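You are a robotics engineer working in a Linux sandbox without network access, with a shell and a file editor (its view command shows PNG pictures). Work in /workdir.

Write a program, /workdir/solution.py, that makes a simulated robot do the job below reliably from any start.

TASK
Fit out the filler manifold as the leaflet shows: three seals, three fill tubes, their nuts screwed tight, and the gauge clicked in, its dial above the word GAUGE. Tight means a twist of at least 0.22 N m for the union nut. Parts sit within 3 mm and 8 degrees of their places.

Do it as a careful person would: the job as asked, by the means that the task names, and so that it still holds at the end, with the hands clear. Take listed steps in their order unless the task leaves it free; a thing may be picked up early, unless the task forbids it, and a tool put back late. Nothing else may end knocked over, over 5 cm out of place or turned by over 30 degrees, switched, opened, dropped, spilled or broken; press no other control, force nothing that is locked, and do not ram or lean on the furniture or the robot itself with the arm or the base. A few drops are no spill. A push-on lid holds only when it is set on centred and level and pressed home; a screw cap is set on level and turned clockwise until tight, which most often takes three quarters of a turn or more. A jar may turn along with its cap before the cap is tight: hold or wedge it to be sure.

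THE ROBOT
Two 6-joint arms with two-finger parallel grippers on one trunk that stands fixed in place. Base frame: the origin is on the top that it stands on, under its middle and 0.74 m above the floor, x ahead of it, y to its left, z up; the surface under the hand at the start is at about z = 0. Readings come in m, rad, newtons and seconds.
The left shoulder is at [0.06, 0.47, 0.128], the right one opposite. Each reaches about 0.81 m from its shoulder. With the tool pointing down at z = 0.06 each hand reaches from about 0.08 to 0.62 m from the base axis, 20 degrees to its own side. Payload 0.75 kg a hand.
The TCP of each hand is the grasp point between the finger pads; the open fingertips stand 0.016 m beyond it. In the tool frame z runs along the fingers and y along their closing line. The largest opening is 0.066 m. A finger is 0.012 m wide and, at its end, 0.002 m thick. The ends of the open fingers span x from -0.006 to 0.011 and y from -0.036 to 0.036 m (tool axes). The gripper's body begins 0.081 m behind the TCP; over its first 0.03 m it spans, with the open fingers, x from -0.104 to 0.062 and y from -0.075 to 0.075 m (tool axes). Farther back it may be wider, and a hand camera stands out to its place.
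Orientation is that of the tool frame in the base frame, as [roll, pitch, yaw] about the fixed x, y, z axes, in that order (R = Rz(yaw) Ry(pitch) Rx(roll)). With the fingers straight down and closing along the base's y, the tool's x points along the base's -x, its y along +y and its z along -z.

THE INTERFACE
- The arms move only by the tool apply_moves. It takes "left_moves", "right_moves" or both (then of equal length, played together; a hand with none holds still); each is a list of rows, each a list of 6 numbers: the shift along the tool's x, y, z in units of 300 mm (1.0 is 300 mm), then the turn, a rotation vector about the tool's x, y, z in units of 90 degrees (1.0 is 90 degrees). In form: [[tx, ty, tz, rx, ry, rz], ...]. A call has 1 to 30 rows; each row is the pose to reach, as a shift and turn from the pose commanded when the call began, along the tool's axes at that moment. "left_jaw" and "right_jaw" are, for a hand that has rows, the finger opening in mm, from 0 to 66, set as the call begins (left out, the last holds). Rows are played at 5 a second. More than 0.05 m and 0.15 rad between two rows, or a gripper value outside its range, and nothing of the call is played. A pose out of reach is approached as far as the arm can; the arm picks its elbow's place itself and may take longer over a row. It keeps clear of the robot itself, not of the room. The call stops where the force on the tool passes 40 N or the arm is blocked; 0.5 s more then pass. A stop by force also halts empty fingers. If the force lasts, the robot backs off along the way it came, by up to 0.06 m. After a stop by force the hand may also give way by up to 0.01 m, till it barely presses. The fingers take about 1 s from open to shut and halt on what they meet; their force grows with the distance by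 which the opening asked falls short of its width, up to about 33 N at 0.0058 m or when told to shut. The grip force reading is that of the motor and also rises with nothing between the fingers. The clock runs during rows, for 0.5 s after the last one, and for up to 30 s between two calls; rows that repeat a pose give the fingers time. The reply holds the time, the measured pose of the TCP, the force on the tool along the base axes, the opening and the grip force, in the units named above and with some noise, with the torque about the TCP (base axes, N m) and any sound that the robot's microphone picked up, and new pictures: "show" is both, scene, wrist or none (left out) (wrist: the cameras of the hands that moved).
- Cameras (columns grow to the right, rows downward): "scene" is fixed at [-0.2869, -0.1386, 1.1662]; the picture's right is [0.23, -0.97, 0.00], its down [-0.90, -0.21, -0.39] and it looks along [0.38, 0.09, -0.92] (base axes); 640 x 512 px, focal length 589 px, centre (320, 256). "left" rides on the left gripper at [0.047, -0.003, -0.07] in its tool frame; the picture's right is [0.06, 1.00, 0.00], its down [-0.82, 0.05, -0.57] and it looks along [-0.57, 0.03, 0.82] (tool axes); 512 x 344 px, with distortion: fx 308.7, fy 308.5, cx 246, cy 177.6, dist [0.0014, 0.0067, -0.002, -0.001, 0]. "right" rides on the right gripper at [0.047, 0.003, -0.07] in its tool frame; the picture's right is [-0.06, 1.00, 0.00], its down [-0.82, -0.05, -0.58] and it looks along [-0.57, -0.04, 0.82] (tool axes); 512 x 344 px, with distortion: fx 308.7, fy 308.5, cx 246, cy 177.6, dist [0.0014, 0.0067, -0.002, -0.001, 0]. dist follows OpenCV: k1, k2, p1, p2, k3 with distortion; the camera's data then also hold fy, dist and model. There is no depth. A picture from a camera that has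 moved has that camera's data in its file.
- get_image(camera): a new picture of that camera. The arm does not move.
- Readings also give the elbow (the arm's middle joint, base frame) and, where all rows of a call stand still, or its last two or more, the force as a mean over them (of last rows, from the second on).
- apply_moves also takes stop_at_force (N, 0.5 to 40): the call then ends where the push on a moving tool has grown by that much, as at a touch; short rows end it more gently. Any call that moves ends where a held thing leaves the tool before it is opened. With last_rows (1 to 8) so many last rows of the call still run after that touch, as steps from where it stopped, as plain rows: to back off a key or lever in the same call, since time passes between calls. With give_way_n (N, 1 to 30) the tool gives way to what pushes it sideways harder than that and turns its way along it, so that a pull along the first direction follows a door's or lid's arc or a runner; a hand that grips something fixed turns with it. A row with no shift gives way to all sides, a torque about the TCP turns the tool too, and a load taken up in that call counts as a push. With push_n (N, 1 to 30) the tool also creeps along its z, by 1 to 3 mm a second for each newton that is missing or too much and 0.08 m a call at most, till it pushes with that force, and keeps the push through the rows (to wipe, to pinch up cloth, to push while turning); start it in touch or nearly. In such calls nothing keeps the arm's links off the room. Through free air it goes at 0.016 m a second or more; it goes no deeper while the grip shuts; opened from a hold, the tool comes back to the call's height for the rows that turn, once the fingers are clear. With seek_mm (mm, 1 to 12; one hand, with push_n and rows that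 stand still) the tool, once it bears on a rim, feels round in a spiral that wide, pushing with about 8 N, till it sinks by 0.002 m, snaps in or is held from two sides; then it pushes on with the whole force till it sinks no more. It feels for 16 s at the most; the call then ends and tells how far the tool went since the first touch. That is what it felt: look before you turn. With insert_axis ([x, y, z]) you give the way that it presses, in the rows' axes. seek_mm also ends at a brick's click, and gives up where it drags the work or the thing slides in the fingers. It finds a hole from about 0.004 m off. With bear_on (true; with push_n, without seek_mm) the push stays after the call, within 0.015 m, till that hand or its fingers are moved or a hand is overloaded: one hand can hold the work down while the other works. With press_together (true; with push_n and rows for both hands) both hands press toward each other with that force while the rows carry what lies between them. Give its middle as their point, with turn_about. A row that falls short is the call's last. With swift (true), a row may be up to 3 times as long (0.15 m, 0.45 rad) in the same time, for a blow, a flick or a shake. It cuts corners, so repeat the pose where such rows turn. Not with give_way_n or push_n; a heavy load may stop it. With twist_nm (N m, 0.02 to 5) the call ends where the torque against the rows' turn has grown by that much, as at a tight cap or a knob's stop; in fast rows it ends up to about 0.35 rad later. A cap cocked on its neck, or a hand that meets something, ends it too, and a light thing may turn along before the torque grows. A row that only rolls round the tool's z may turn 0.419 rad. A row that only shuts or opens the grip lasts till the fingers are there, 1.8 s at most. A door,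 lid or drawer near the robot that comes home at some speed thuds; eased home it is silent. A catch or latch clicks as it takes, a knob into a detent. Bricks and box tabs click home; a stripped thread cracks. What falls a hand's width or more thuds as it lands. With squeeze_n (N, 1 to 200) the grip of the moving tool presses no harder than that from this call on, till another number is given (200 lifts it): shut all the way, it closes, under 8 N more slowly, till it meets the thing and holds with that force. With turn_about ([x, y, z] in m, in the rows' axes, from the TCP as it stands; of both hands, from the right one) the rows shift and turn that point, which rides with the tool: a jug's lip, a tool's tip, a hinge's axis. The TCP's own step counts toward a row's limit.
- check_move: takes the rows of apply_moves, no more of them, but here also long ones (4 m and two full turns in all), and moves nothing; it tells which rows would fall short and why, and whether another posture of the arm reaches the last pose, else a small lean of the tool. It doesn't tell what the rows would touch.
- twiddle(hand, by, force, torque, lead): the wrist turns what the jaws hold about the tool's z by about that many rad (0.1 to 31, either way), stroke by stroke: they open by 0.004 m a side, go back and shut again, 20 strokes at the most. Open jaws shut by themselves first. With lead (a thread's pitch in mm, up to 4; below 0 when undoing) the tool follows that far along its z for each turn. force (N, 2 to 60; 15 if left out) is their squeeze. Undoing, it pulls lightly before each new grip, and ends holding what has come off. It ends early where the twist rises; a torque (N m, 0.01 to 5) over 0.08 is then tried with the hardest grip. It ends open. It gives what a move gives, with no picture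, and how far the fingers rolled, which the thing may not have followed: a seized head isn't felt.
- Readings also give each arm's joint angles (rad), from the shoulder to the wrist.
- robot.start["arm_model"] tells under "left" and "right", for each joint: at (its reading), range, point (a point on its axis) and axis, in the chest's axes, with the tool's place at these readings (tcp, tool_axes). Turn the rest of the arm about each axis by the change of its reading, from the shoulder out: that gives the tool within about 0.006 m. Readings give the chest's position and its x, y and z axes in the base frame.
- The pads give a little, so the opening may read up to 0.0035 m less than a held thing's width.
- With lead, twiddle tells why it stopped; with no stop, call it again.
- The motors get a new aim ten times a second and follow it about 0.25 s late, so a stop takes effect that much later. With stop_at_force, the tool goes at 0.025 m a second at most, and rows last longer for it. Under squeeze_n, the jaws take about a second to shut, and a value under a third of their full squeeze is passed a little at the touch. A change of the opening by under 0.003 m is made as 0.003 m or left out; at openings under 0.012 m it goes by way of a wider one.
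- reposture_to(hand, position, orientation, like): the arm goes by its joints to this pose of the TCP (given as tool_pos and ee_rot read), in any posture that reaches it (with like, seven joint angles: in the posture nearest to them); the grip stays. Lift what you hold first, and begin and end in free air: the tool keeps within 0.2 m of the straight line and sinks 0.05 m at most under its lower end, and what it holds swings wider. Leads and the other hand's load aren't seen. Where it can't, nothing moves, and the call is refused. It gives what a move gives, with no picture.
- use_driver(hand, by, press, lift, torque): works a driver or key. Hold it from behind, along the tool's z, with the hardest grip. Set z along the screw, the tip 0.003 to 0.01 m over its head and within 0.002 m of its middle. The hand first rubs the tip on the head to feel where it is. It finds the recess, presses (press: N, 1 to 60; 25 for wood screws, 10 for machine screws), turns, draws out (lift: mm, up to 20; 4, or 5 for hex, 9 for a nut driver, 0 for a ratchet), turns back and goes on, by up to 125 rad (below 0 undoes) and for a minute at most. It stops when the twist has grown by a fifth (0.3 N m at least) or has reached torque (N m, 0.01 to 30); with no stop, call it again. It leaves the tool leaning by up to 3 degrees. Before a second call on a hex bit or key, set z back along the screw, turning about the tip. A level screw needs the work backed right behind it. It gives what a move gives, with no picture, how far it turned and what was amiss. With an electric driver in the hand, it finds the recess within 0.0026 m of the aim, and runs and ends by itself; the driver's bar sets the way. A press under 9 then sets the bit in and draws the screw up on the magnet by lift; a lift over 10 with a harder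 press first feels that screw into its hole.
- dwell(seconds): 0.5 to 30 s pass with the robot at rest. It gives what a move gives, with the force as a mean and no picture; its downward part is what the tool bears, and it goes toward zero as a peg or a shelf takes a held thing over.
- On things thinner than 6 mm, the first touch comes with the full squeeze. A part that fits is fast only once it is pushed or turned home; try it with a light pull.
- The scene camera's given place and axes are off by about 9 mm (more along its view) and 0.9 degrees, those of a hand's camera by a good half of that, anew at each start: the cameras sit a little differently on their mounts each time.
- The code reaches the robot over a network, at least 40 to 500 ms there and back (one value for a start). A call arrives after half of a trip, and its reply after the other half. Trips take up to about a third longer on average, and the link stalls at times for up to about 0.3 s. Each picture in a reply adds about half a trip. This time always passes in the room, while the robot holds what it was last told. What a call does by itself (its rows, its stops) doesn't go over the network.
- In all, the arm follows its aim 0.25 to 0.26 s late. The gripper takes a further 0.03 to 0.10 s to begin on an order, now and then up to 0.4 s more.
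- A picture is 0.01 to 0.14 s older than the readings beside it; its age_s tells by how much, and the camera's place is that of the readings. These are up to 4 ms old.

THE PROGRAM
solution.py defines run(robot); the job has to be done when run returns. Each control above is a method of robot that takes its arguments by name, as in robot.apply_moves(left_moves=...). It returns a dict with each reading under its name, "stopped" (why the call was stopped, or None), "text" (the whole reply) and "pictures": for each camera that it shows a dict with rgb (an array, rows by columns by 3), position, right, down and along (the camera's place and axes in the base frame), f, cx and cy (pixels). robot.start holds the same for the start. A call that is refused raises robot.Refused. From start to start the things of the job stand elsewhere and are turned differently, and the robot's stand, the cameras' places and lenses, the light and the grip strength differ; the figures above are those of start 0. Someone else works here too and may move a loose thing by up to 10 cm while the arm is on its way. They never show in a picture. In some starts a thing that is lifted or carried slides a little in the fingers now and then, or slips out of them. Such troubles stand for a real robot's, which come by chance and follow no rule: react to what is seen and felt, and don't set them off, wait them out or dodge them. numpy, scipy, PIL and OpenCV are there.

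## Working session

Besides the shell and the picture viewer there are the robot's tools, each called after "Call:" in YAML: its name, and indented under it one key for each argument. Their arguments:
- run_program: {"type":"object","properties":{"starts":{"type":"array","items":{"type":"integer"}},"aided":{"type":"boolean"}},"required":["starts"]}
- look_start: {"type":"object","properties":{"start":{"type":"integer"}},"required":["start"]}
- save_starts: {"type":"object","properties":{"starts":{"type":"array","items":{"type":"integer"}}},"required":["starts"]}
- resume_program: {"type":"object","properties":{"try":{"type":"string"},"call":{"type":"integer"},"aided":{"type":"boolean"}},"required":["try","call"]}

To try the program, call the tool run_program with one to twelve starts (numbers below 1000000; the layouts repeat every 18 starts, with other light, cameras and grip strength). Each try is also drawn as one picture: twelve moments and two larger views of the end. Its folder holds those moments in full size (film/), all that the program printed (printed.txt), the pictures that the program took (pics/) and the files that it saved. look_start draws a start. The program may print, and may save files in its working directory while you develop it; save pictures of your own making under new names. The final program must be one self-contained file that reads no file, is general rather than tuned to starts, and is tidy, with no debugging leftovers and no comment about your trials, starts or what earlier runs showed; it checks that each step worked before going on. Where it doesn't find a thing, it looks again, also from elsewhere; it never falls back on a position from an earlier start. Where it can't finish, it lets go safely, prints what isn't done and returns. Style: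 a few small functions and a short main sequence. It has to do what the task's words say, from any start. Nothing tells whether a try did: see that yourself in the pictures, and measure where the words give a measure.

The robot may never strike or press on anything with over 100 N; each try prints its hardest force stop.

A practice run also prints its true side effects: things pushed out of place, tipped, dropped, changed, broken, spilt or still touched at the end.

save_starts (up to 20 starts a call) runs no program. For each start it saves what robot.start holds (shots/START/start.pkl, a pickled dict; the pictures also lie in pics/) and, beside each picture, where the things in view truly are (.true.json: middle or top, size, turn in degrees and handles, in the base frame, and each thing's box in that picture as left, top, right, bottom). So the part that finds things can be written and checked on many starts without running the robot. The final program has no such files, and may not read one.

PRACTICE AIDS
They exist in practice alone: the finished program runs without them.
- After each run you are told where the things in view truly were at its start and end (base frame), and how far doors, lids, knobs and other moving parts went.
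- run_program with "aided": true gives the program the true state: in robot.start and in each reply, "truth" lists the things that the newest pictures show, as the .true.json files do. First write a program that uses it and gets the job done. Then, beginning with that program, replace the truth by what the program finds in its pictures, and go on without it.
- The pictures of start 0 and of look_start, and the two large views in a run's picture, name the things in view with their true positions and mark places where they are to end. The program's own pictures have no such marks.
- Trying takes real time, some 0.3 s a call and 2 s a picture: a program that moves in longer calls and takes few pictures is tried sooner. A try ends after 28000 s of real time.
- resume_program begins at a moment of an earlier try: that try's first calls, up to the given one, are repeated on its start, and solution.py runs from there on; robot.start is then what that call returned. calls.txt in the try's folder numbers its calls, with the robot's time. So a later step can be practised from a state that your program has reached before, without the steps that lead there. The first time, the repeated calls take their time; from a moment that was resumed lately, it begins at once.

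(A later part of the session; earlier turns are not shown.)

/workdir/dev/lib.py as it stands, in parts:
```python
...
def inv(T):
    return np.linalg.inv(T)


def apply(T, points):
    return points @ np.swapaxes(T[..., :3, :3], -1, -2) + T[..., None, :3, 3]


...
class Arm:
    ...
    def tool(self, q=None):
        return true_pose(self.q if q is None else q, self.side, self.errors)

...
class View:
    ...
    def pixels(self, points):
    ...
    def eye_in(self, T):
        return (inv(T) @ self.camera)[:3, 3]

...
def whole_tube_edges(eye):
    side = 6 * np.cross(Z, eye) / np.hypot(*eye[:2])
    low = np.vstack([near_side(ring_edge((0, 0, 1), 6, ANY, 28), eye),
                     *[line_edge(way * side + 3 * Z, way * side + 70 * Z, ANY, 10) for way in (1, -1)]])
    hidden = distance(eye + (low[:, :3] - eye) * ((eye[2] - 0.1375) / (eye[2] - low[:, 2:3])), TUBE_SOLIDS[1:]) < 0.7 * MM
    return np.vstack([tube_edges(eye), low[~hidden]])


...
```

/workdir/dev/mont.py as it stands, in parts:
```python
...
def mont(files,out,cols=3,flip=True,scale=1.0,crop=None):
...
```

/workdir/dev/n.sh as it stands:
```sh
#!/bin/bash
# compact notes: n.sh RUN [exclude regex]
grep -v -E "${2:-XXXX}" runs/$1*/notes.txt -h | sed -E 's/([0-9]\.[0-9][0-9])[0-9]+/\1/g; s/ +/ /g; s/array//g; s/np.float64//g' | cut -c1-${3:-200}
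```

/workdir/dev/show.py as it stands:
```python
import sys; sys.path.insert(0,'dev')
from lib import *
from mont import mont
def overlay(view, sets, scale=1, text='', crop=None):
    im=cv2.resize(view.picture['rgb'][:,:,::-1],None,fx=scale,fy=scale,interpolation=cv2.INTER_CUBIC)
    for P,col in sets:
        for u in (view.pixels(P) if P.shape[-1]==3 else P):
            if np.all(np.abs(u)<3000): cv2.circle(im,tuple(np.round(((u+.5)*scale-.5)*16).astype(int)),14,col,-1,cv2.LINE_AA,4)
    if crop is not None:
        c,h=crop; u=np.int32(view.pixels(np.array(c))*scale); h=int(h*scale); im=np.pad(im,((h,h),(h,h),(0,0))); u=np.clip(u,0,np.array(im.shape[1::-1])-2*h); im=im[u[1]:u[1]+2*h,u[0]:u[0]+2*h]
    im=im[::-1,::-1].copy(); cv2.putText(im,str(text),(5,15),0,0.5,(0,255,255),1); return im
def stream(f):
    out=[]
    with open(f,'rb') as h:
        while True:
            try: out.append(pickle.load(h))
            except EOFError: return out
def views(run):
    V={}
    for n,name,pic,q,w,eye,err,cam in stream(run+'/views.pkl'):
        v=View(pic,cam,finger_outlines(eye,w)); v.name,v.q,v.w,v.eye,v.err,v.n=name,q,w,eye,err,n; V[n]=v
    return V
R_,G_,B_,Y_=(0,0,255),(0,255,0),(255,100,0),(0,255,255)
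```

```bash
cd /workdir; for s in 27 35; do echo "#### $s"; dev/n.sh 028_start$s 'sight|solve|settle|  down|CHECK|\] eye|fixture|survey|^ ' 190 | awk '/===== the tube/{p=1} p' | head -90; done
```

```text
#### 27
[127] ===== the tube of head 3
[127] plan tube -1.02 left pitch 44.99 [ 0.42 -0.41 2.40 0.61 1.66 0.83] [1.27 0.35 1.45 0.80 1.26 1.56]
[129] again tube 0.65 1 [ 0.47 -0.79 0.41 -0.00 -0.00 0. ]
[130] again tube 0.60 1 [-0.67 0.20 0.95 -0. -0.00 0. ]
[133] shut 0.01 [ 0.43 -0.11 -0.04]
[136] in hand [0.78, 0.83] [ 1.48 -0.10 -2.08 -6.14 90.29 -4.22] w 0.01 TRUE (([-8.3, -2. , -0.8]), 0) 
[136] in hand [0.83, 0.86] [ -0.98 0.1 1.68 0.32 -24.73 0.08] w 0.01 TRUE (([-6. , -2.1, -1.5]), 0) 
[137] in hand [0.83, 0.77] [ -1.67 0.05 2.06 5.17 -53.90 4.71] w 0.01 TRUE (([-3.6, -1.5, -1. ]), 5) 
[137] drift 0.16 [0.66 1.27 0.00] [1.72 0.68 1.49]
[140] sink [ -0.15 0.10 138.36] [1.0, -2.7, 9.0]
[141] sink [ -0.30 -1.07 138.49] [2.0, -7.3, 12.8]
[141] landed on the rim [0. 0. 0.]
[143] in hand [0.73, 0.64] [ -1.02 0.09 0.76 2.43 -43.54 0.24] w 0.01 TRUE (([-5.2, -1.5, -0. ]), 5) 
[143] in hand [0.96, 0.96] [ -0.87 0.06 1.56 -1.45 -20.37 -0.77] w 0.01 TRUE (([-3.3, -1.6, -0.7]), 5) 
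[144] in hand [0.89, 0.89] [ -0.58 0.00 1.14 -0.77 -15.55 0.04] w 0.01 TRUE (([-3.7, -1.4, -0.9]), 3) 
[144] drift 0.73 [1.50 0.31 0.12] [0.28 0.17 1.48]
[147] sink [ -0.23 -0.67 137.14] [1.0, 0.2, 4.5]
[148] sink [ -0.18 -0.50 137.02] [-1.9, 1.6, 2.8]
[148] landed on the rim [0. 0. 0.]
[150] in hand [0.69, 0.74] [ 1.11 0.04 -0.89 -10.91 36.06 -9.29] w 0.01 TRUE (([-8.7, -2.2, -0.8]), 3) 
[150] in hand [0.89, 0.85] [ -2.22 0.03 2.64 8.78 -62.53 8.36] w 0.01 TRUE (([-3.4, -1.5, -0.7]), 3) 
[151] in hand [0.85, 0.85] [ -1.93 -0.06 2.24 12.27 -57.16 10.84] w 0.01 TRUE (([-3.4, -1.2, -0.9]), 5) 
[151] drift 0.52 [1.25 0.74 0.02] [0.35 0.25 1.48]
[154] sink [ 3.21 0.38 130.76] [-1.1, 4.0, -0.7]
[155] sink [ 4.45 1.09 126.89] [3.9, -8.6, 6.0]
[156] sink [ 4.99 0.80 120.67] [4.6, -9.8, 5.9]
[158] carry trouble the tube stuck on its way in 0.01
[161] in hand [0.59, 0.59] [-1.5 0.01 0.84 -0.38 -3.61 1.37] w 0.01 TRUE (([-9.1, -1.5, -0.5]), 6) 
[161] in hand [0.93, 0.93] [ -2.24 0.15 3.20 0.83 -81.32 0.74 ] w 0.01 TRUE (([-2.8, -1.6, 0.1]), 6) 
[162] in hand [0.8, 0.8] [ -1.57 0.01 2.21 3.60 -69.3 3.72 ] w 0.01 TRUE (([-4.3, -1.2, 0.6]), 6) 
[162] drift 0.97 [-0.18 0.74 0.95] [0.25 0.18 0.74 ]
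[165] sink [ 1.31 -0.84 47.97] [4.8, -1.4, 11.0]
[166] sink [ 0.26 -2.08 47.90] [3.5, 0.1, 13.4]
[167] sink [-0.68 -2.87 47.54] [-4.2, 2.8, 10.1]
[167] landed on the rim [0. 0. 0.]
[169] in hand [0.52, 0.58] [ 0.56 -0.10 -1.27 -0.83 -1.90 0.11 ] w 0.01 TRUE (([-10.6, -0.3, 0.1]), 7) 
[169] in hand [0.93, 0.93] [ -2.66 0.16 3.87 0.29 -90.63 0.95] w 0.01 TRUE (([-3.5, -0.4, 0.4]), 7) 
[170] in hand [0.9, 0.83] [ -2.35 0.08 3.43 2.74 -83.96 2.75] w 0.01 TRUE (([-4.5, -0.7, 0.5]), 7) 
[170] drift 1.0 [-0.03 0.68 1.25] [0.23 0.18 0.7 ]
[173] sink [-0.52 -1.72 48.47] [3.7, -2.1, 13.8]
[174] sink [-1.15 -2.10 48.62] [-6.9, 2.7, 12.0]
[174] landed on the rim [0. 0. 0.]
[176] in hand [0.47, 0.61] [ 0.43 0.04 -1.00 0.96 -1.30 1.64] w 0.01 TRUE (([-12. , -1.2, -0.4]), 8) 
[176] in hand [0.9, 0.9] [ -3.26 0.09 4.71 0.48 -104.46 1.20] w 0.01 TRUE (([-3.9, -1.2, -0.3]), 8) 
[177] in hand [0.9, 0.9] [ -2.83 0.01 4.10 2.40 -97.24 2.54] w 0.01 TRUE (([-4. , -0.8, 0.9]), 8) 
[177] drift 0.97 [-0.05 0.53 1.02] [0.24 0.18 0.72]
[185] sink [-0.38 -1.25 49.61] [1.8, 0.8, 19.4]
[186] sink [-0.19 -1.59 49.42] [-6.5, 3.8, 15.6]
[186] landed on the rim [1.78 1.29 0. ]
[188] in hand [0.51, 0.5] [ -1.28 -0.00 1.30 -1.62 -57.33 -0.25] w 0.01 TRUE (([-7.6, -1. , 0.5]), 8) 
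[188] in hand [0.9, 0.9] [ -2.06 0.11 3.64 2.40 -52.22 2.44] w 0.01 TRUE (([-3.1, -0.9, -0.6]), 8) 
[189] in hand [0.89, 0.89] [ -1.83 0.29 3.14 -7.35 -51.57 -6.44 ] w 0.01 TRUE (([-3.6, -1.3, 0.1]), 5) 
[189] drift 1.0 [-0.03 0.50 1.01] [0.23 0.21 0.76]
[192] sink [-0.09 -0.71 48.21] [4.5, -0.1, 14.6]
[193] sink [-0.82 -1.98 48.07] [-6.3, 4.4, 12.7]
[193] landed on the rim [-2.2 0. 0. ]
[195] in hand [0.7, 0.67] [ -1.82 0.23 3.16 -4.21 -56.30 -3.93] w 0.01 TRUE (([-4. , -1.8, -0.8]), 5) 
[195] in hand [0.97, 0.97] [-0.30 0.03 0.48 -0.17 -8.68 0.77] w 0.01 TRUE (([-3.3, -1.8, -0.8]), 5) 
[196] in hand [0.93, 0.93] [ -0.26 0.11 0.3 -4.12 -11.39 -3.36] w 0.01 TRUE (([-2.9, -1.5, 0.3]), 2) 
[196] drift 1.0 [0.23 0.43 0.70] [0.27 0.23 0.81]
[199] sink [ 0.59 0.92 45.27] [5.8, -1.2, 7.4]
[200] sink [-1.41 -0.98 45.26] [-4.5, 4.4, 12.0]
[201] sink [-0.93 -1.18 45.22 ] [3.8, 0.4, 16.2]
[201] landed on the rim [ 1.78 -1.29 0. ]
[203] in hand [0.67, 0.7] [ -1.59 0.10 2.58 7.99 -53.24 9.66] w 0.01 TRUE (([-0.9, -1.4, -0.8]), 3) 
[203] in hand [0.84, 0.84] [ 0.86 -0.09 -1.50 -4.77 26.87 -4.00] w 0.01 TRUE (([-3. , -1.8, -0.8]), 3) 
[204] in hand [0.9, 0.47] [ 0.93 -0.02 -1.76 -10.59 21.44 -11.89] w 0.01 TRUE (([-2.6, -1.8, -0.7]), 0) 
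[204] drift 1.0 [ 0.57 0.43 -0.17] [0.26 0.19 0.84]
[208] sink [ 0.68 2.90 44.62] [6.2, -2.8, 2.2]
[209] sink [-0.81 0.09 43.46] [-4.2, 2.5, 6.2]
[210] sink [-0.97 -0.15 43.27] [5.1, -1.2, 13.5]
[211] sink [-0.92 -1.01 43.11] [-3.7, 3.7, 11.6]
[211] landed on the rim [-0.68 2.09 0. ]
[213] in hand [0.82, 0.76] [ -1.56 -0.13 0.24 3.95 -23.27 5.11] w 0.01 TRUE (([-0.8, -0.4, 0.5]), 1) 
[213] in hand [0.84, 0.84] [ 0.37 -0.02 -0.28 -5.59 34.76 -4.87] w 0.01 TRUE (([-2.8, -0.9, -1.2]), 1) 
[214] in hand [0.87, 0.87] [ 0.32 0.07 -0.32 -10.76 27.23 -14.62] w 0.01 TRUE (([-3.1, -1.5, -0.6]), 0) 
[214] drift 1.0 [0.48 0.30 0.10] [0.25 0.19 0.84]
[217] sink [ 1.00 2.84 43.94] [7.9, -2.1, 1.9]
[218] sink [ 1.42 2.27 39.18 ] [-1.6, 1.8, 0.2]
[219] sink [-0.01 2.24 34.35 ] [7.3, -1.9, 1.1]
[221] sink [-0.75 2.51 19.14] [-5.5, 3.7, -1.2]
[222] sink [-0.14 2.49 15.18] [7.7, -3.9, 1.4]
[223] sink [ 1.50 2.05 10.76] [-3.5, 2.2, 0.3]
[224] sink [0.00 2.41 6.76] [7.1, -2.9, 1.4]
[225] sink [0.23 2.37 1.92] [0.7, 0.2, 3.0]
[226] sink [-1.85 0.35 0.76] [-6.4, 3.5, 6.8]
[227] sink [-1.03 0.35 0.87] [5.0, -0.4, 12.4]
[228] sink [-1.10 -0.92 0.43] [-5.0, 3.2, 12.5]
[228] down [-1.10 -0.92 0.43]
[230] TROUBLE fit_tube the tube stuck on its way in
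#### 35
[108] ===== the tube of head 3
[108] plan tube -0.97 left pitch 45.00 [ 1.60 -0.41 2.39 -0.79 1.31 -1.20] [ 1.48 0.36 1.40 -0.67 0.89 -1.99]
[109] again tube 0.67 1 [ 0.03 0.31 0.32 0.00 -0.00 -0. ]
[110] again tube 0.69 1 [-0.15 0.21 0.10 0.00 -0.00 -0. ]
[115] shut 0.01 [ 0.03 0.79 -0.03]
[117] in hand [0.69, 0.68] [ -0.15 0.15 0.37 -11.96 2.50 -8.84] w 0.01 TRUE (([ 0. , -1.4, -0.1]), 1) 
[117] in hand [0.86, 0.66] [ 0.47 -0. -0.78 -6.25 11.19 -5.76] w 0.01 TRUE (([-1. , -2. , 0.2]), 1) 
[118] in hand [0.82, 0.83] [ 1.43 -0.53 -2.22 14.06 35.06 12.78] w 0.01 TRUE (([-3.9, 0.7, 0.8]), 1) 
[118] drift 0.58 [-0.50 0.15 0.04] [0.41 0.43 1.46]
[126] sink [ -0.35 0.13 130.12] [0.2, 3.5, 0.2]
[127] sink [ -1.24 -0.11 122.74] [0.7, -15.7, 7.5]
[134] sink [-0.30 1.18 2.21] [-0.6, 12.6, -3.2]
[135] sink [-0.46 0.68 -0.91] [-3.5, 10.6, 7.5]
[136] sink [ 0.22 -0.39 -0.58] [-3.8, 0.7, 14.2]
[137] sink [ 0.07 -0.57 -0.59] [-3.4, 7.9, 7.8]
[137] down [ 0.07 -0.57 -0.59]
[139] tube home? 0.72 [ 0.21 -0.21 1.10 -0.00 -0. -0. ] ([0.21, -0.08, 0.10], 0, -132.0)
[139] ===== the tube of head 2
[139] plan tube -0.95 left pitch 45.00 [ 1.30 -0.12 2.13 -0.73 1.43 -1.04] [ 1.53 0.26 1.56 -0.78 1.12 -1.61]
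[140] again tube 0.75 1 [ 0.11 -0.00 0.12 0.00 0. 0. ]
[141] again tube 0.76 1 [-0.17 0.39 0.26 -0.00 -0.00 0. ]
[144] shut 0.01 [-0.00 0.14 1.61]
[146] in hand [0.84, 0.85] [ 0.07 0.06 -0.02 -4.59 0.83 -2.40] w 0.01 TRUE (([-1. , -0.8, 0.2]), 0) 
[146] in hand [0.93, 0.93] [ 1.01 -0.03 -1.77 -7.47 24.33 -5.40] w 0.01 TRUE (([-3.2, -1.4, 0.8]), 0) 
[147] in hand [0.75, 0.75] [ 0.84 -0.06 -1.38 -2.11 23.81 -1.59] w 0.01 TRUE (([-2.3, -0.3, 0.5]), 1) 
[147] drift 0.25 [-0.51 -0.10 -0.01] [0.87 0.82 1.49]
[152] sink [ -2.89 -0.20 132.60] [0.3, -6.4, 5.4]
[153] sink [ -3.62 -0.79 128.84] [-0.5, 0.2, 2.4]
[154] sink [ -2.73 0.23 126.42] [0.1, -10.0, 6.7]
[161] sink [-2.02 0.92 9.29] [-0.4, 10.2, -1.8]
[162] sink [-2.92 0.52 5.70] [-0.9, -0.4, 4.2]
[163] sink [-2.83 1.14 0.24] [-0.2, -0.9, 3.9]
[164] sink [-1.87 0.85 -0.61] [-3.6, 1.3, 10.5]
[165] sink [-1.77 0.85 -0.61] [-3.1, 0.8, 11.3]
[165] down [-1.77 0.85 -0.61]
[167] tube home? 0.79 [ 0.03 -0.27 -1.30 0.00 0.00 0. ] ([0.21, -0.01, 0.10], 0, -140.0)
[167] ===== the tube of head 1
[167] plan tube -0.51 left pitch 11.99 [ 1.00 -0.49 2.26 0.23 1.32 1.87] [1.10 0.18 1.49 0.22 1.39 1.98]
[170] again tube 0.61 1 [-0.25 -0.87 -0.18 -0.00 0. -0. ]
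[171] again tube 0.59 1 [-0.64 0.10 -0.40 0.00 0.00 0. ]
[174] shut 0.01 [ 0.28 0.37 -1.22]
[176] in hand [0.56, 0.46] [ 1.07 0.03 -1.87 -0.74 -1.44 -1.23] w 0.01 TRUE (([-1.3, 0.4, 2.6]), 0) 
[176] in hand [0.71, 0.53] [ 1.11 -0.28 -2.42 -15.72 -55.54 -3.92] w 0.01 TRUE (([ 1. , -0.3, 5.7]), 0) 
[177] in hand [0.56, 0.23] [ -0.04 -0.54 -0.31 -7.91 -51.71 -1.33] w 0.01 TRUE (([2.6, 0.1, 3.2]), 1) 
[178] in hand [0.6, 0.22] [ 1.01 0.24 -1.83 -9.15 -3.99 -2.60] w 0.01 TRUE (([ 0.8, -0.6, 5.4]), 3) 
[178] in hand [0.72, 0.72] [ 0.37 -0.02 -1.00 -0.24 -7.36 -0.22] w 0.01 TRUE (([ 0.8, -0.6, 6.5]), 3) 
[179] in hand [0.53, 0.57] [ -0.47 -0.34 0.05 12.75 -17.84 5.05] w 0.01 TRUE (([2.9, 0.5, 5.5]), 4) 
[179] drift 0.16 [-0.76 -0.49 -0.00] [0.47 1.33 1.49]
[187] sink [ 1.08 -1.34 137.65] [6.5, -11.2, 17.9]
[188] sink [ 0.98 -1.34 137.65] [3.6, -4.9, 9.1]
[188] landed on the rim [0. 0. 0.]
[190] in hand [0.72, 0.72] [ 0.51 -0.00 -1.38 -0.59 -12.09 -0.83] w 0.01 TRUE (([ 0.9, -0.3, 6.9]), 3) 
[190] in hand [0.72, 0.67] [ 0.05 -0.01 -0.17 0.29 -1.79 -0.15] w 0.01 TRUE (([ 1. , -0.3, 7.1]), 3) 
[191] in hand [0.6, 0.48] [ -0.59 -0.39 0.04 13.29 -22.88 4.04] w 0.01 TRUE (([3.2, 0.5, 7.3]), 4) 
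[191] drift 0.0 [0. 0. 0.] [2. 2. 1.5]
[199] sink [ 0.52 -1.39 138.94] [6.1, -9.2, 17.6]
[200] sink [ 0.44 -1.28 138.95] [6.3, -8.9, 18.6]
[200] landed on the rim [0. 0. 0.]
[202] in hand [0.73, 0.73] [ 0.02 -0.00 -0.29 -6.77 -11.38 -1.35 ] w 0.01 TRUE (([ 0.7, -1.1, 6.5]), 3) 
[202] in hand [0.7, 0.7] [-0.01 0.00 0.06 -1.14 0.94 0.48] w 0.01 TRUE (([ 0.7, -1.1, 6.5]), 3) 
[203] in hand [0.58, 0.56] [ -0.61 -0.39 0.18 15.00 -18.72 4.02 ] w 0.01 TRUE (([2.4, 0.7, 6.7]), 4) 
[203] drift 0.0 [0. 0. 0.] [2. 2. 1.5]
[207] sink [ 0.13 -1.17 138.91 ] [1.3, -1.8, 15.9]
[208] sink [ 0.22 -1.50 138.92] [3.9, -8.1, 19.1]
[208] landed on the rim [1.78 1.29 0. ]
[210] in hand [0.7, 0.7] [ 0.07 0.01 -0.24 -5.55 -2.32 -1.08] w 0.01 TRUE (([ 1.1, -0. , 7.6]), 4) 
[210] in hand [0.7, 0.7] [-0.00 0.01 0.02 -1.42 0.47 0.38] w 0.01 TRUE (([ 1. , -0.1, 7.6]), 4) 
[211] in hand [0.51, 0.61] [ -1.18 0.15 1.22 -6.36 -17.53 -2.39] w 0.01 TRUE (([ 2.9, -1. , 5.6]), 4) 
[211] drift 0.0 [0. 0. 0.] [2. 2. 1.5]
[219] sink [ 0.33 -1.12 139.27] [-3.6, 4.8, 4.2]
[220] sink [ 0.43 -1.02 139.27] [-2.9, 4.6, 5.1]
[220] landed on the rim [-2.2 0. 0. ]
[222] in hand [0.67, 0.73] [ 0.15 0.00 -0.47 -3.54 -3.81 -0.18] w 0.01 TRUE (([ 1.8, -0.3, 7.7]), 4) 
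[222] in hand [0.73, 0.7] [-0.00 0.00 0.00 -0.52 -0.11 0.97] w 0.01 TRUE (([ 1.8, -0.3, 7.7]), 4) 
[223] in hand [0.56, 0.53] [-1.08 -0.34 1.59 9.08 -5.38 3.51] w 0.01 TRUE (([2.6, 0.6, 6.4]), 4) 
[223] drift 0.33 [-0.58 -1.59 -0.00] [0.40 0.78 1.5 ]
[231] sink [ 0.23 -0.77 139.78] [6.3, -8.4, 20.5]
[232] sink [ 0.13 -0.78 139.78] [2.8, -1.8, 12.9]
[232] landed on the rim [ 1.78 -1.29 0. ]
[234] in hand [0.72, 0.7] [-0.03 -0.00 0.06 1.18 -2.78 0.63] w 0.01 TRUE (([ 1. , -1. , 7.6]), 4) 
[234] in hand [0.65, 0.7] [-0.07 -0.00 0.22 0.36 2.33 0.37] w 0.01 TRUE (([ 0.9, -1. , 7.3]), 4) 
[235] in hand [0.5, 0.2] [ -0.96 -0.28 0.93 11.18 -15.64 2.44] w 0.01 TRUE (([ 2.6, -0. , 7.4]), 4) 
[235] drift 0.0 [0. 0. 0.] [2. 2. 1.5]
[243] sink [ -0.52 -0.51 139.53] [0.1, -0.4, 14.4]
[244] sink [ -0.66 -0.63 139.52] [-5.5, 9.2, 2.8]
[244] landed on the rim [-0.68 2.09 0. ]
[246] in hand [0.73, 0.7] [-0.20 0.00 0.73 4.13 12.86 0.70] w 0.01 TRUE (([ 1. , -0.7, 7.2]), 4) 
[246] in hand [0.7, 0.7] [ 0.01 0.00 -0.04 1.24 0.06 -0.02] w 0.01 TRUE (([ 1. , -0.7, 7.3]), 4) 
[247] in hand [0.44, 0.53] [ -1.03 0.02 0.90 -0.37 -17.79 -0.73] w 0.01 TRUE (([ 2.7, -0.9, 5.7]), 4) 
[247] drift 0.0 [0. 0. 0.] [2. 2. 1.5]
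```

```bash
cd /workdir; cat dev/mont.py; cat > dev/y1.py <<'E'
import sys; sys.path.insert(0,'dev')
from show import *
run=sys.argv[1]; ns=[int(a) for a in sys.argv[2:]]
V=views('runs/'+run); H={}
for n,name,held in stream('runs/'+run+'/held.pkl'): H.setdefault(n,[]).append(held)
ims=[]
for n in ns:
    v=V[n]; tool=v.camera@inv(v.eye)
    sets=[]
    for held,col in zip(H.get(n,[]),(R_,G_)):
        T=tool@held; sets.append((apply(T,whole_tube_edges(v.eye_in(T))[:,:3]),col))
    ims.append(overlay(v,sets,1.5,n))
mont(ims,2)
E
python3 dev/y1.py 028_start27 136 137 143 144
```

```text
import sys,cv2,numpy as np,glob,os
def mont(files,out,cols=3,flip=True,scale=1.0,crop=None):
    ims=[]
    for f in files:
        im=cv2.imread(f) if isinstance(f,str) else f
        if crop: im=im[crop[1]:crop[3],crop[0]:crop[2]]
        if flip and isinstance(f,str) and 'scene' not in f: im=im[::-1,::-1].copy()
        if isinstance(f,str) and 'scene' in f and not crop: im=cv2.resize(im,(430,344)); im=np.pad(im,((0,0),(0,82),(0,0)))
        if scale!=1: im=cv2.resize(im,None,fx=scale,fy=scale,interpolation=cv2.INTER_CUBIC)
        im=im.copy()
        if isinstance(f,str): cv2.putText(im,os.path.basename(f)[:-4],(5,15),0,0.5,(0,255,255),1)
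        ims.append(im)
    while len(ims)%cols: ims.append(np.zeros_like(ims[0]))
    cv2.imwrite(out,np.vstack([np.hstack(ims[i:i+cols]) for i in range(0,len(ims),cols)]))
if __name__=='__main__':
    d=sys.argv[1]; cols=int(sys.argv[2]); sc=float(sys.argv[3])
    fs=[]
    for n in sys.argv[4:]:
        g=sorted(glob.glob(f'{d}/pics/{n}*.png')); fs+=g
    mont(fs,'v/m.png',cols,scale=sc)Traceback (most recent call last):
  File "/workdir/dev/y1.py", line 13, in <module>
    mont(ims,2)
    ~~~~^^^^^^^
  File "/workdir/dev/mont.py", line 14, in mont
    cv2.imwrite(out,np.vstack([np.hstack(ims[i:i+cols]) for i in range(0,len(ims),cols)]))
    ~~~~~~~~~~~^^^^^^^^^^^^^^^^^^^^^^^^^^^^^^^^^^^^^^^^^^^^^^^^^^^^^^^^^^^^^^^^^^^^^^^^^^^
cv2.error: OpenCV(4.12.0) :-1: error: (-5:Bad argument) in function 'imwrite'
> Overload resolution failed:
>  - Expected 'filename' to be a str or path-like object
>  - Expected 'filename' to be a str or path-like object
```

```bash
cd /workdir; sed -i "s/^mont(ims,2)/mont(ims,'v\/m.png',2)/" dev/y1.py; python3 dev/y1.py 028_start27 136 137 143 144 && echo ok
```

```text
ok
```

View /workdir/v/m.png

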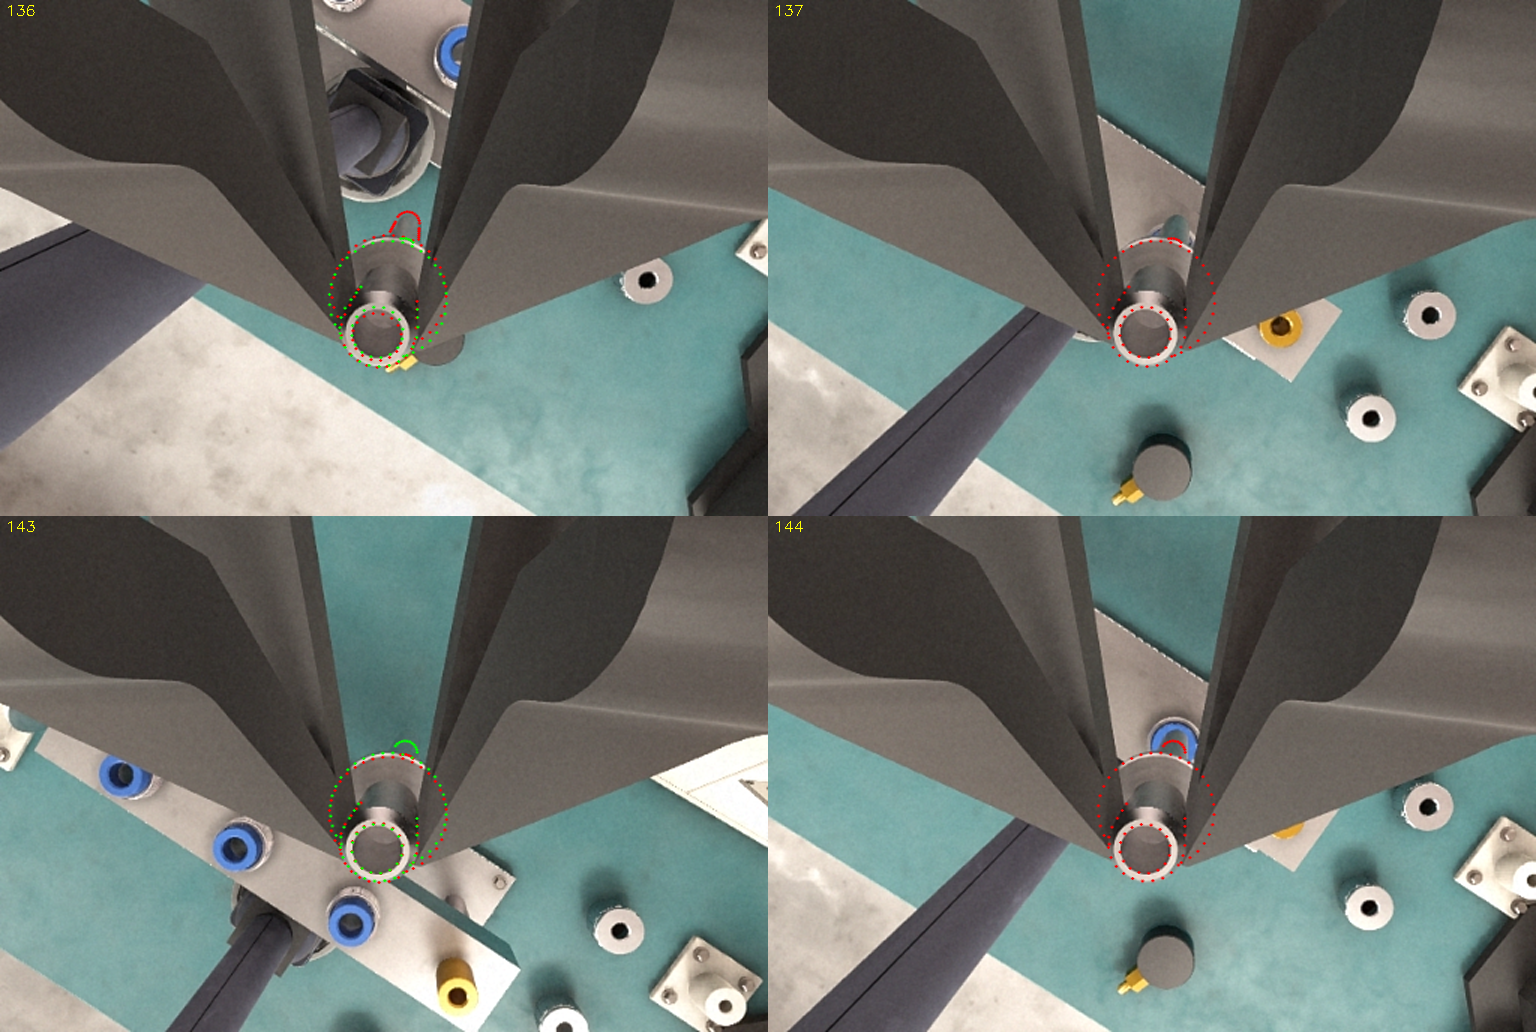

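```bash
cd /workdir; cat > dev/y2.py <<'E'
import sys,glob; sys.path.insert(0,'dev')
from show import *
ims=[]
for run in sorted(glob.glob(sys.argv[1])):
    V=views(run); H={}
    for n,name,held in stream(run+'/held.pkl'):
        if name=='tube': H.setdefault(n,[]).append(held)
    ns=sorted(H); first=[n for i,n in enumerate(ns) if len(H[n])==2 and (i==0 or n-ns[i-1]>18)][:3]
    for n in first:
        held=H[n][0]
        for m in (n,ns[ns.index(n)+1]):
            v=V[m]; T=v.camera@inv(v.eye)@held
            pitch=np.degrees(np.arctan2(held[0,2],-held[2,2]))
            ims.append(overlay(v,[(T[None,:3,3],R_)],2,'%s %d p%.0f'%(run[-2:],m,pitch),crop=(apply(T,np.array([[0,0,.03]]))[0],40)))
mont(ims,'v/m.png',10)
E
python3 dev/y2.py 'runs/028*' && echo ok
```

```text
ok
```

View /workdir/v/m.png

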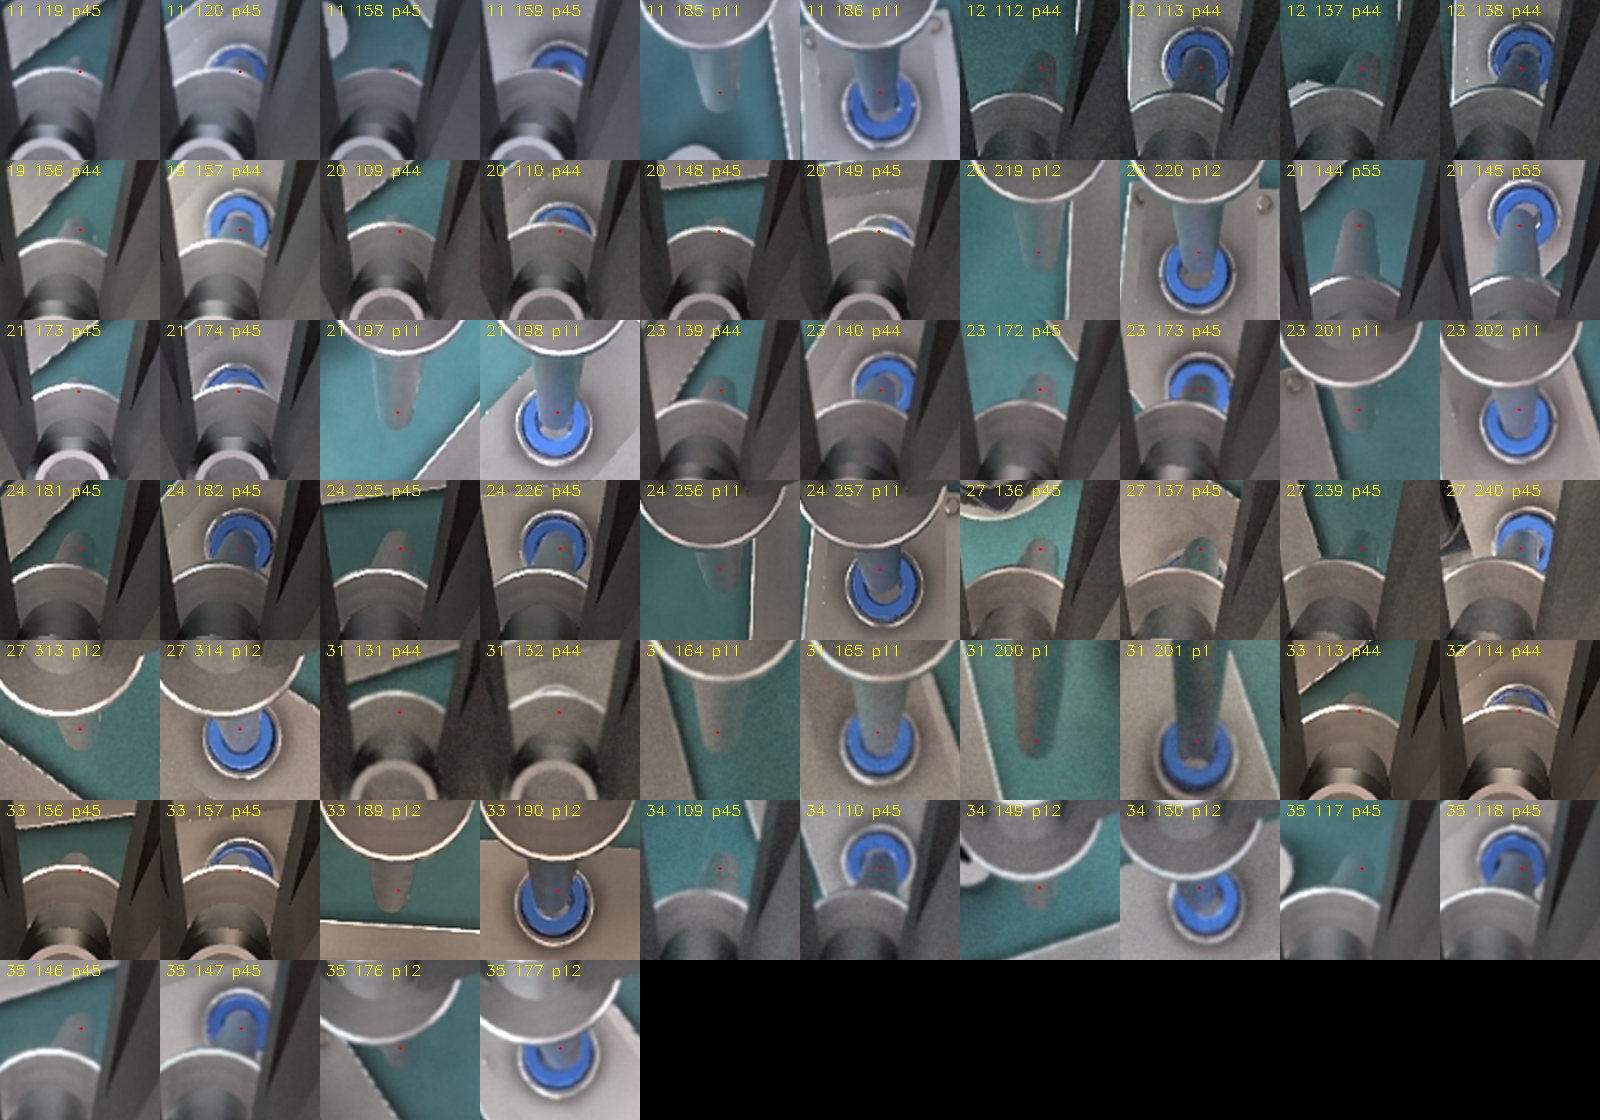

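```bash
cd /workdir; cat dev/p1.py dev/world.py; cat > dev/y3.py <<'E'
import sys,glob; sys.path.insert(0,'dev')
from show import *
ims=[]
for run in sorted(glob.glob(sys.argv[1])):
    V=views(run); H={}
    for n,name,held in stream(run+'/held.pkl'):
        if name=='tube': H.setdefault(n,[]).append(held)
    ns=sorted(H); first=[n for i,n in enumerate(ns) if len(H[n])==2 and (i==0 or n-ns[i-1]>18)][:3]
    for n in first:
        held=H[n][0]; v=V[n]; T=v.camera@inv(v.eye)@held
        r,g,b=np.moveaxis(cv2.GaussianBlur(v.picture['rgb'].astype(np.float32),(0,0),0.6),-1,0)
        u=np.int32(v.pixels(T[:3,3])); sl=np.s_[u[1]-30:u[1]+30,u[0]-30:u[0]+30]
        for ch in (r,((g+b)/2-r)/((r+g+b)/3+12)):
            c=ch[sl]; lo,hi=np.percentile(c,[5,90]); c=np.uint8(np.clip((c-lo)/(hi-lo),0,1)*255)
            ims.append(np.dstack([cv2.resize(c,None,fx=2.5,fy=2.5)[::-1,::-1]]*3))
mont(ims,'v/m.png',10)
E
python3 dev/y3.py 'runs/028*' && echo ok
```

```text
from world import *
lib.note=lambda *a:None
def best(st,part,hold,seat):
    b=(-np.inf,'',0)
    for arm,grip,m in carries(st,part,hold,part.pose@hold.spins,seat):
        if m.max()>b[0]: b=(m.max(),arm.name[0],np.arccos(-(part.pose@grip)[2,2])/DEG)
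    return b
def pick(st,part,hold):
    w=min(hold.width+GAP,OPEN)
    return max((merit(st,arm,part.pose@hold.spins@grip,rise_of(part),w,part).max()-cost,arm.name[0]) for arm in st.arms for cost,grip in hold.grips)
if __name__=='__main__':
  for n in map(int,sys.argv[1:]):
    st=world(n); out=[]; t=time.time()
    for part in st.parts:
        if part.model is TUBE: 
            if n in (0,3,5,9,13): out.append('T'+'/'.join('%.1f%s%d'%best(st,part,TUBE_HOLD,port_seat(st,p,-0.1265,0.1345,0.15)) for p in PORTS))
            continue
        hold={'seal':SEAL_HOLD,'nut':NUT_HOLD,'gauge':LYING_GAUGE}[part.model.name]
        seat=Seat(st.stand@pose(15.6*MM*Z)@SPINS@ON_ITS_PLUG,0.015,HOVER,None) if part.model is GAUGE else port_seat(st,PORTS[1],-2*MM,0,0.03)
        out.append('%s(%d,%d) %.1f%s>%.1f%s%d'%(part.model.name[0],*(part.pose[:2,3]*1e3),*pick(st,part,hold),*best(st,part,hold,seat)))
    print(n,' '.join(out),'%.0fs'%(time.time()-t))
import sys; sys.path.insert(0,'dev')
from show import *
import json,glob,lib
class Fake:
    def __init__(s,n): s.start=pickle.load(open(f'shots/{n}/start.pkl','rb'))
def things(n):
    out=[]
    for f in glob.glob(f'shots/{n}/pics/*.true.json'):
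        for t in json.load(open(f))['things']:
            if not any(t['name']==u['name'] and norm(np.array(t['centre'])-u['centre'])<0.005 for u in out): out.append(t)
    return out
def world(n,rng=None):
    st=Station(Fake(n)); T=[]
    for k in (n%18,n%18+18,n%18+36):
        for t in things(k):
            if not any(t['name']==u['name'] and norm(np.array(t['centre'])-u['centre'])<0.005 for u in T): T.append(t)
    tubes=np.array([t['centre'] for t in T if t['name']=='fill tube'])
    far=tubes[np.argmax(tubes[:,0])]
    st.manifold=flat_pose(far[0]-0.055,far[1]-0.27)
    rack=st.manifold@flat_pose(-0.01,0.27); st.stand=st.manifold@flat_pose(0.059,-0.38)
    lf=[t for t in T if t['name']=='leaflet'][0]; yaw=(lf['yaw']+90)*DEG
    leaf=flat_pose(*lf['centre'][:2],yaw)@pose(-0.0965*X)
    st.fixtures=placed(st.manifold,MANIFOLD_SOLIDS+[WALL])+placed(rack,RACK_SOLIDS)+placed(st.stand,STAND_SOLIDS)+placed(leaf,LEAFLET.solids)
    for t in T:
        c=t['centre']
        if t['name']=='tube seal': st.parts.append(Part(SEAL,flat_pose(c[0],c[1])))
        if t['name']=='union nut': st.parts.append(Part(NUT,flat_pose(c[0],c[1])))
        if t['name']=='pressure gauge': st.parts.append(Part(GAUGE,flat_pose(c[0],c[1],(t['yaw']+GY)*DEG)@pose(-0.0145*X))); st.gauge=t
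    for H in rack@pose(RACK_HOLES): st.parts.append(Part(TUBE,H,Seat(H@SPINS,0.045,0.065,(RACK.edges,rack))))
    if rng is not None:
        for a in st.arms: a.errors=rng.normal(0,1,len(ERROR_SPREAD))*ERROR_SPREAD*0.7
    st.rack=rack; st.truth=T
    return st
GY=90
ok
```

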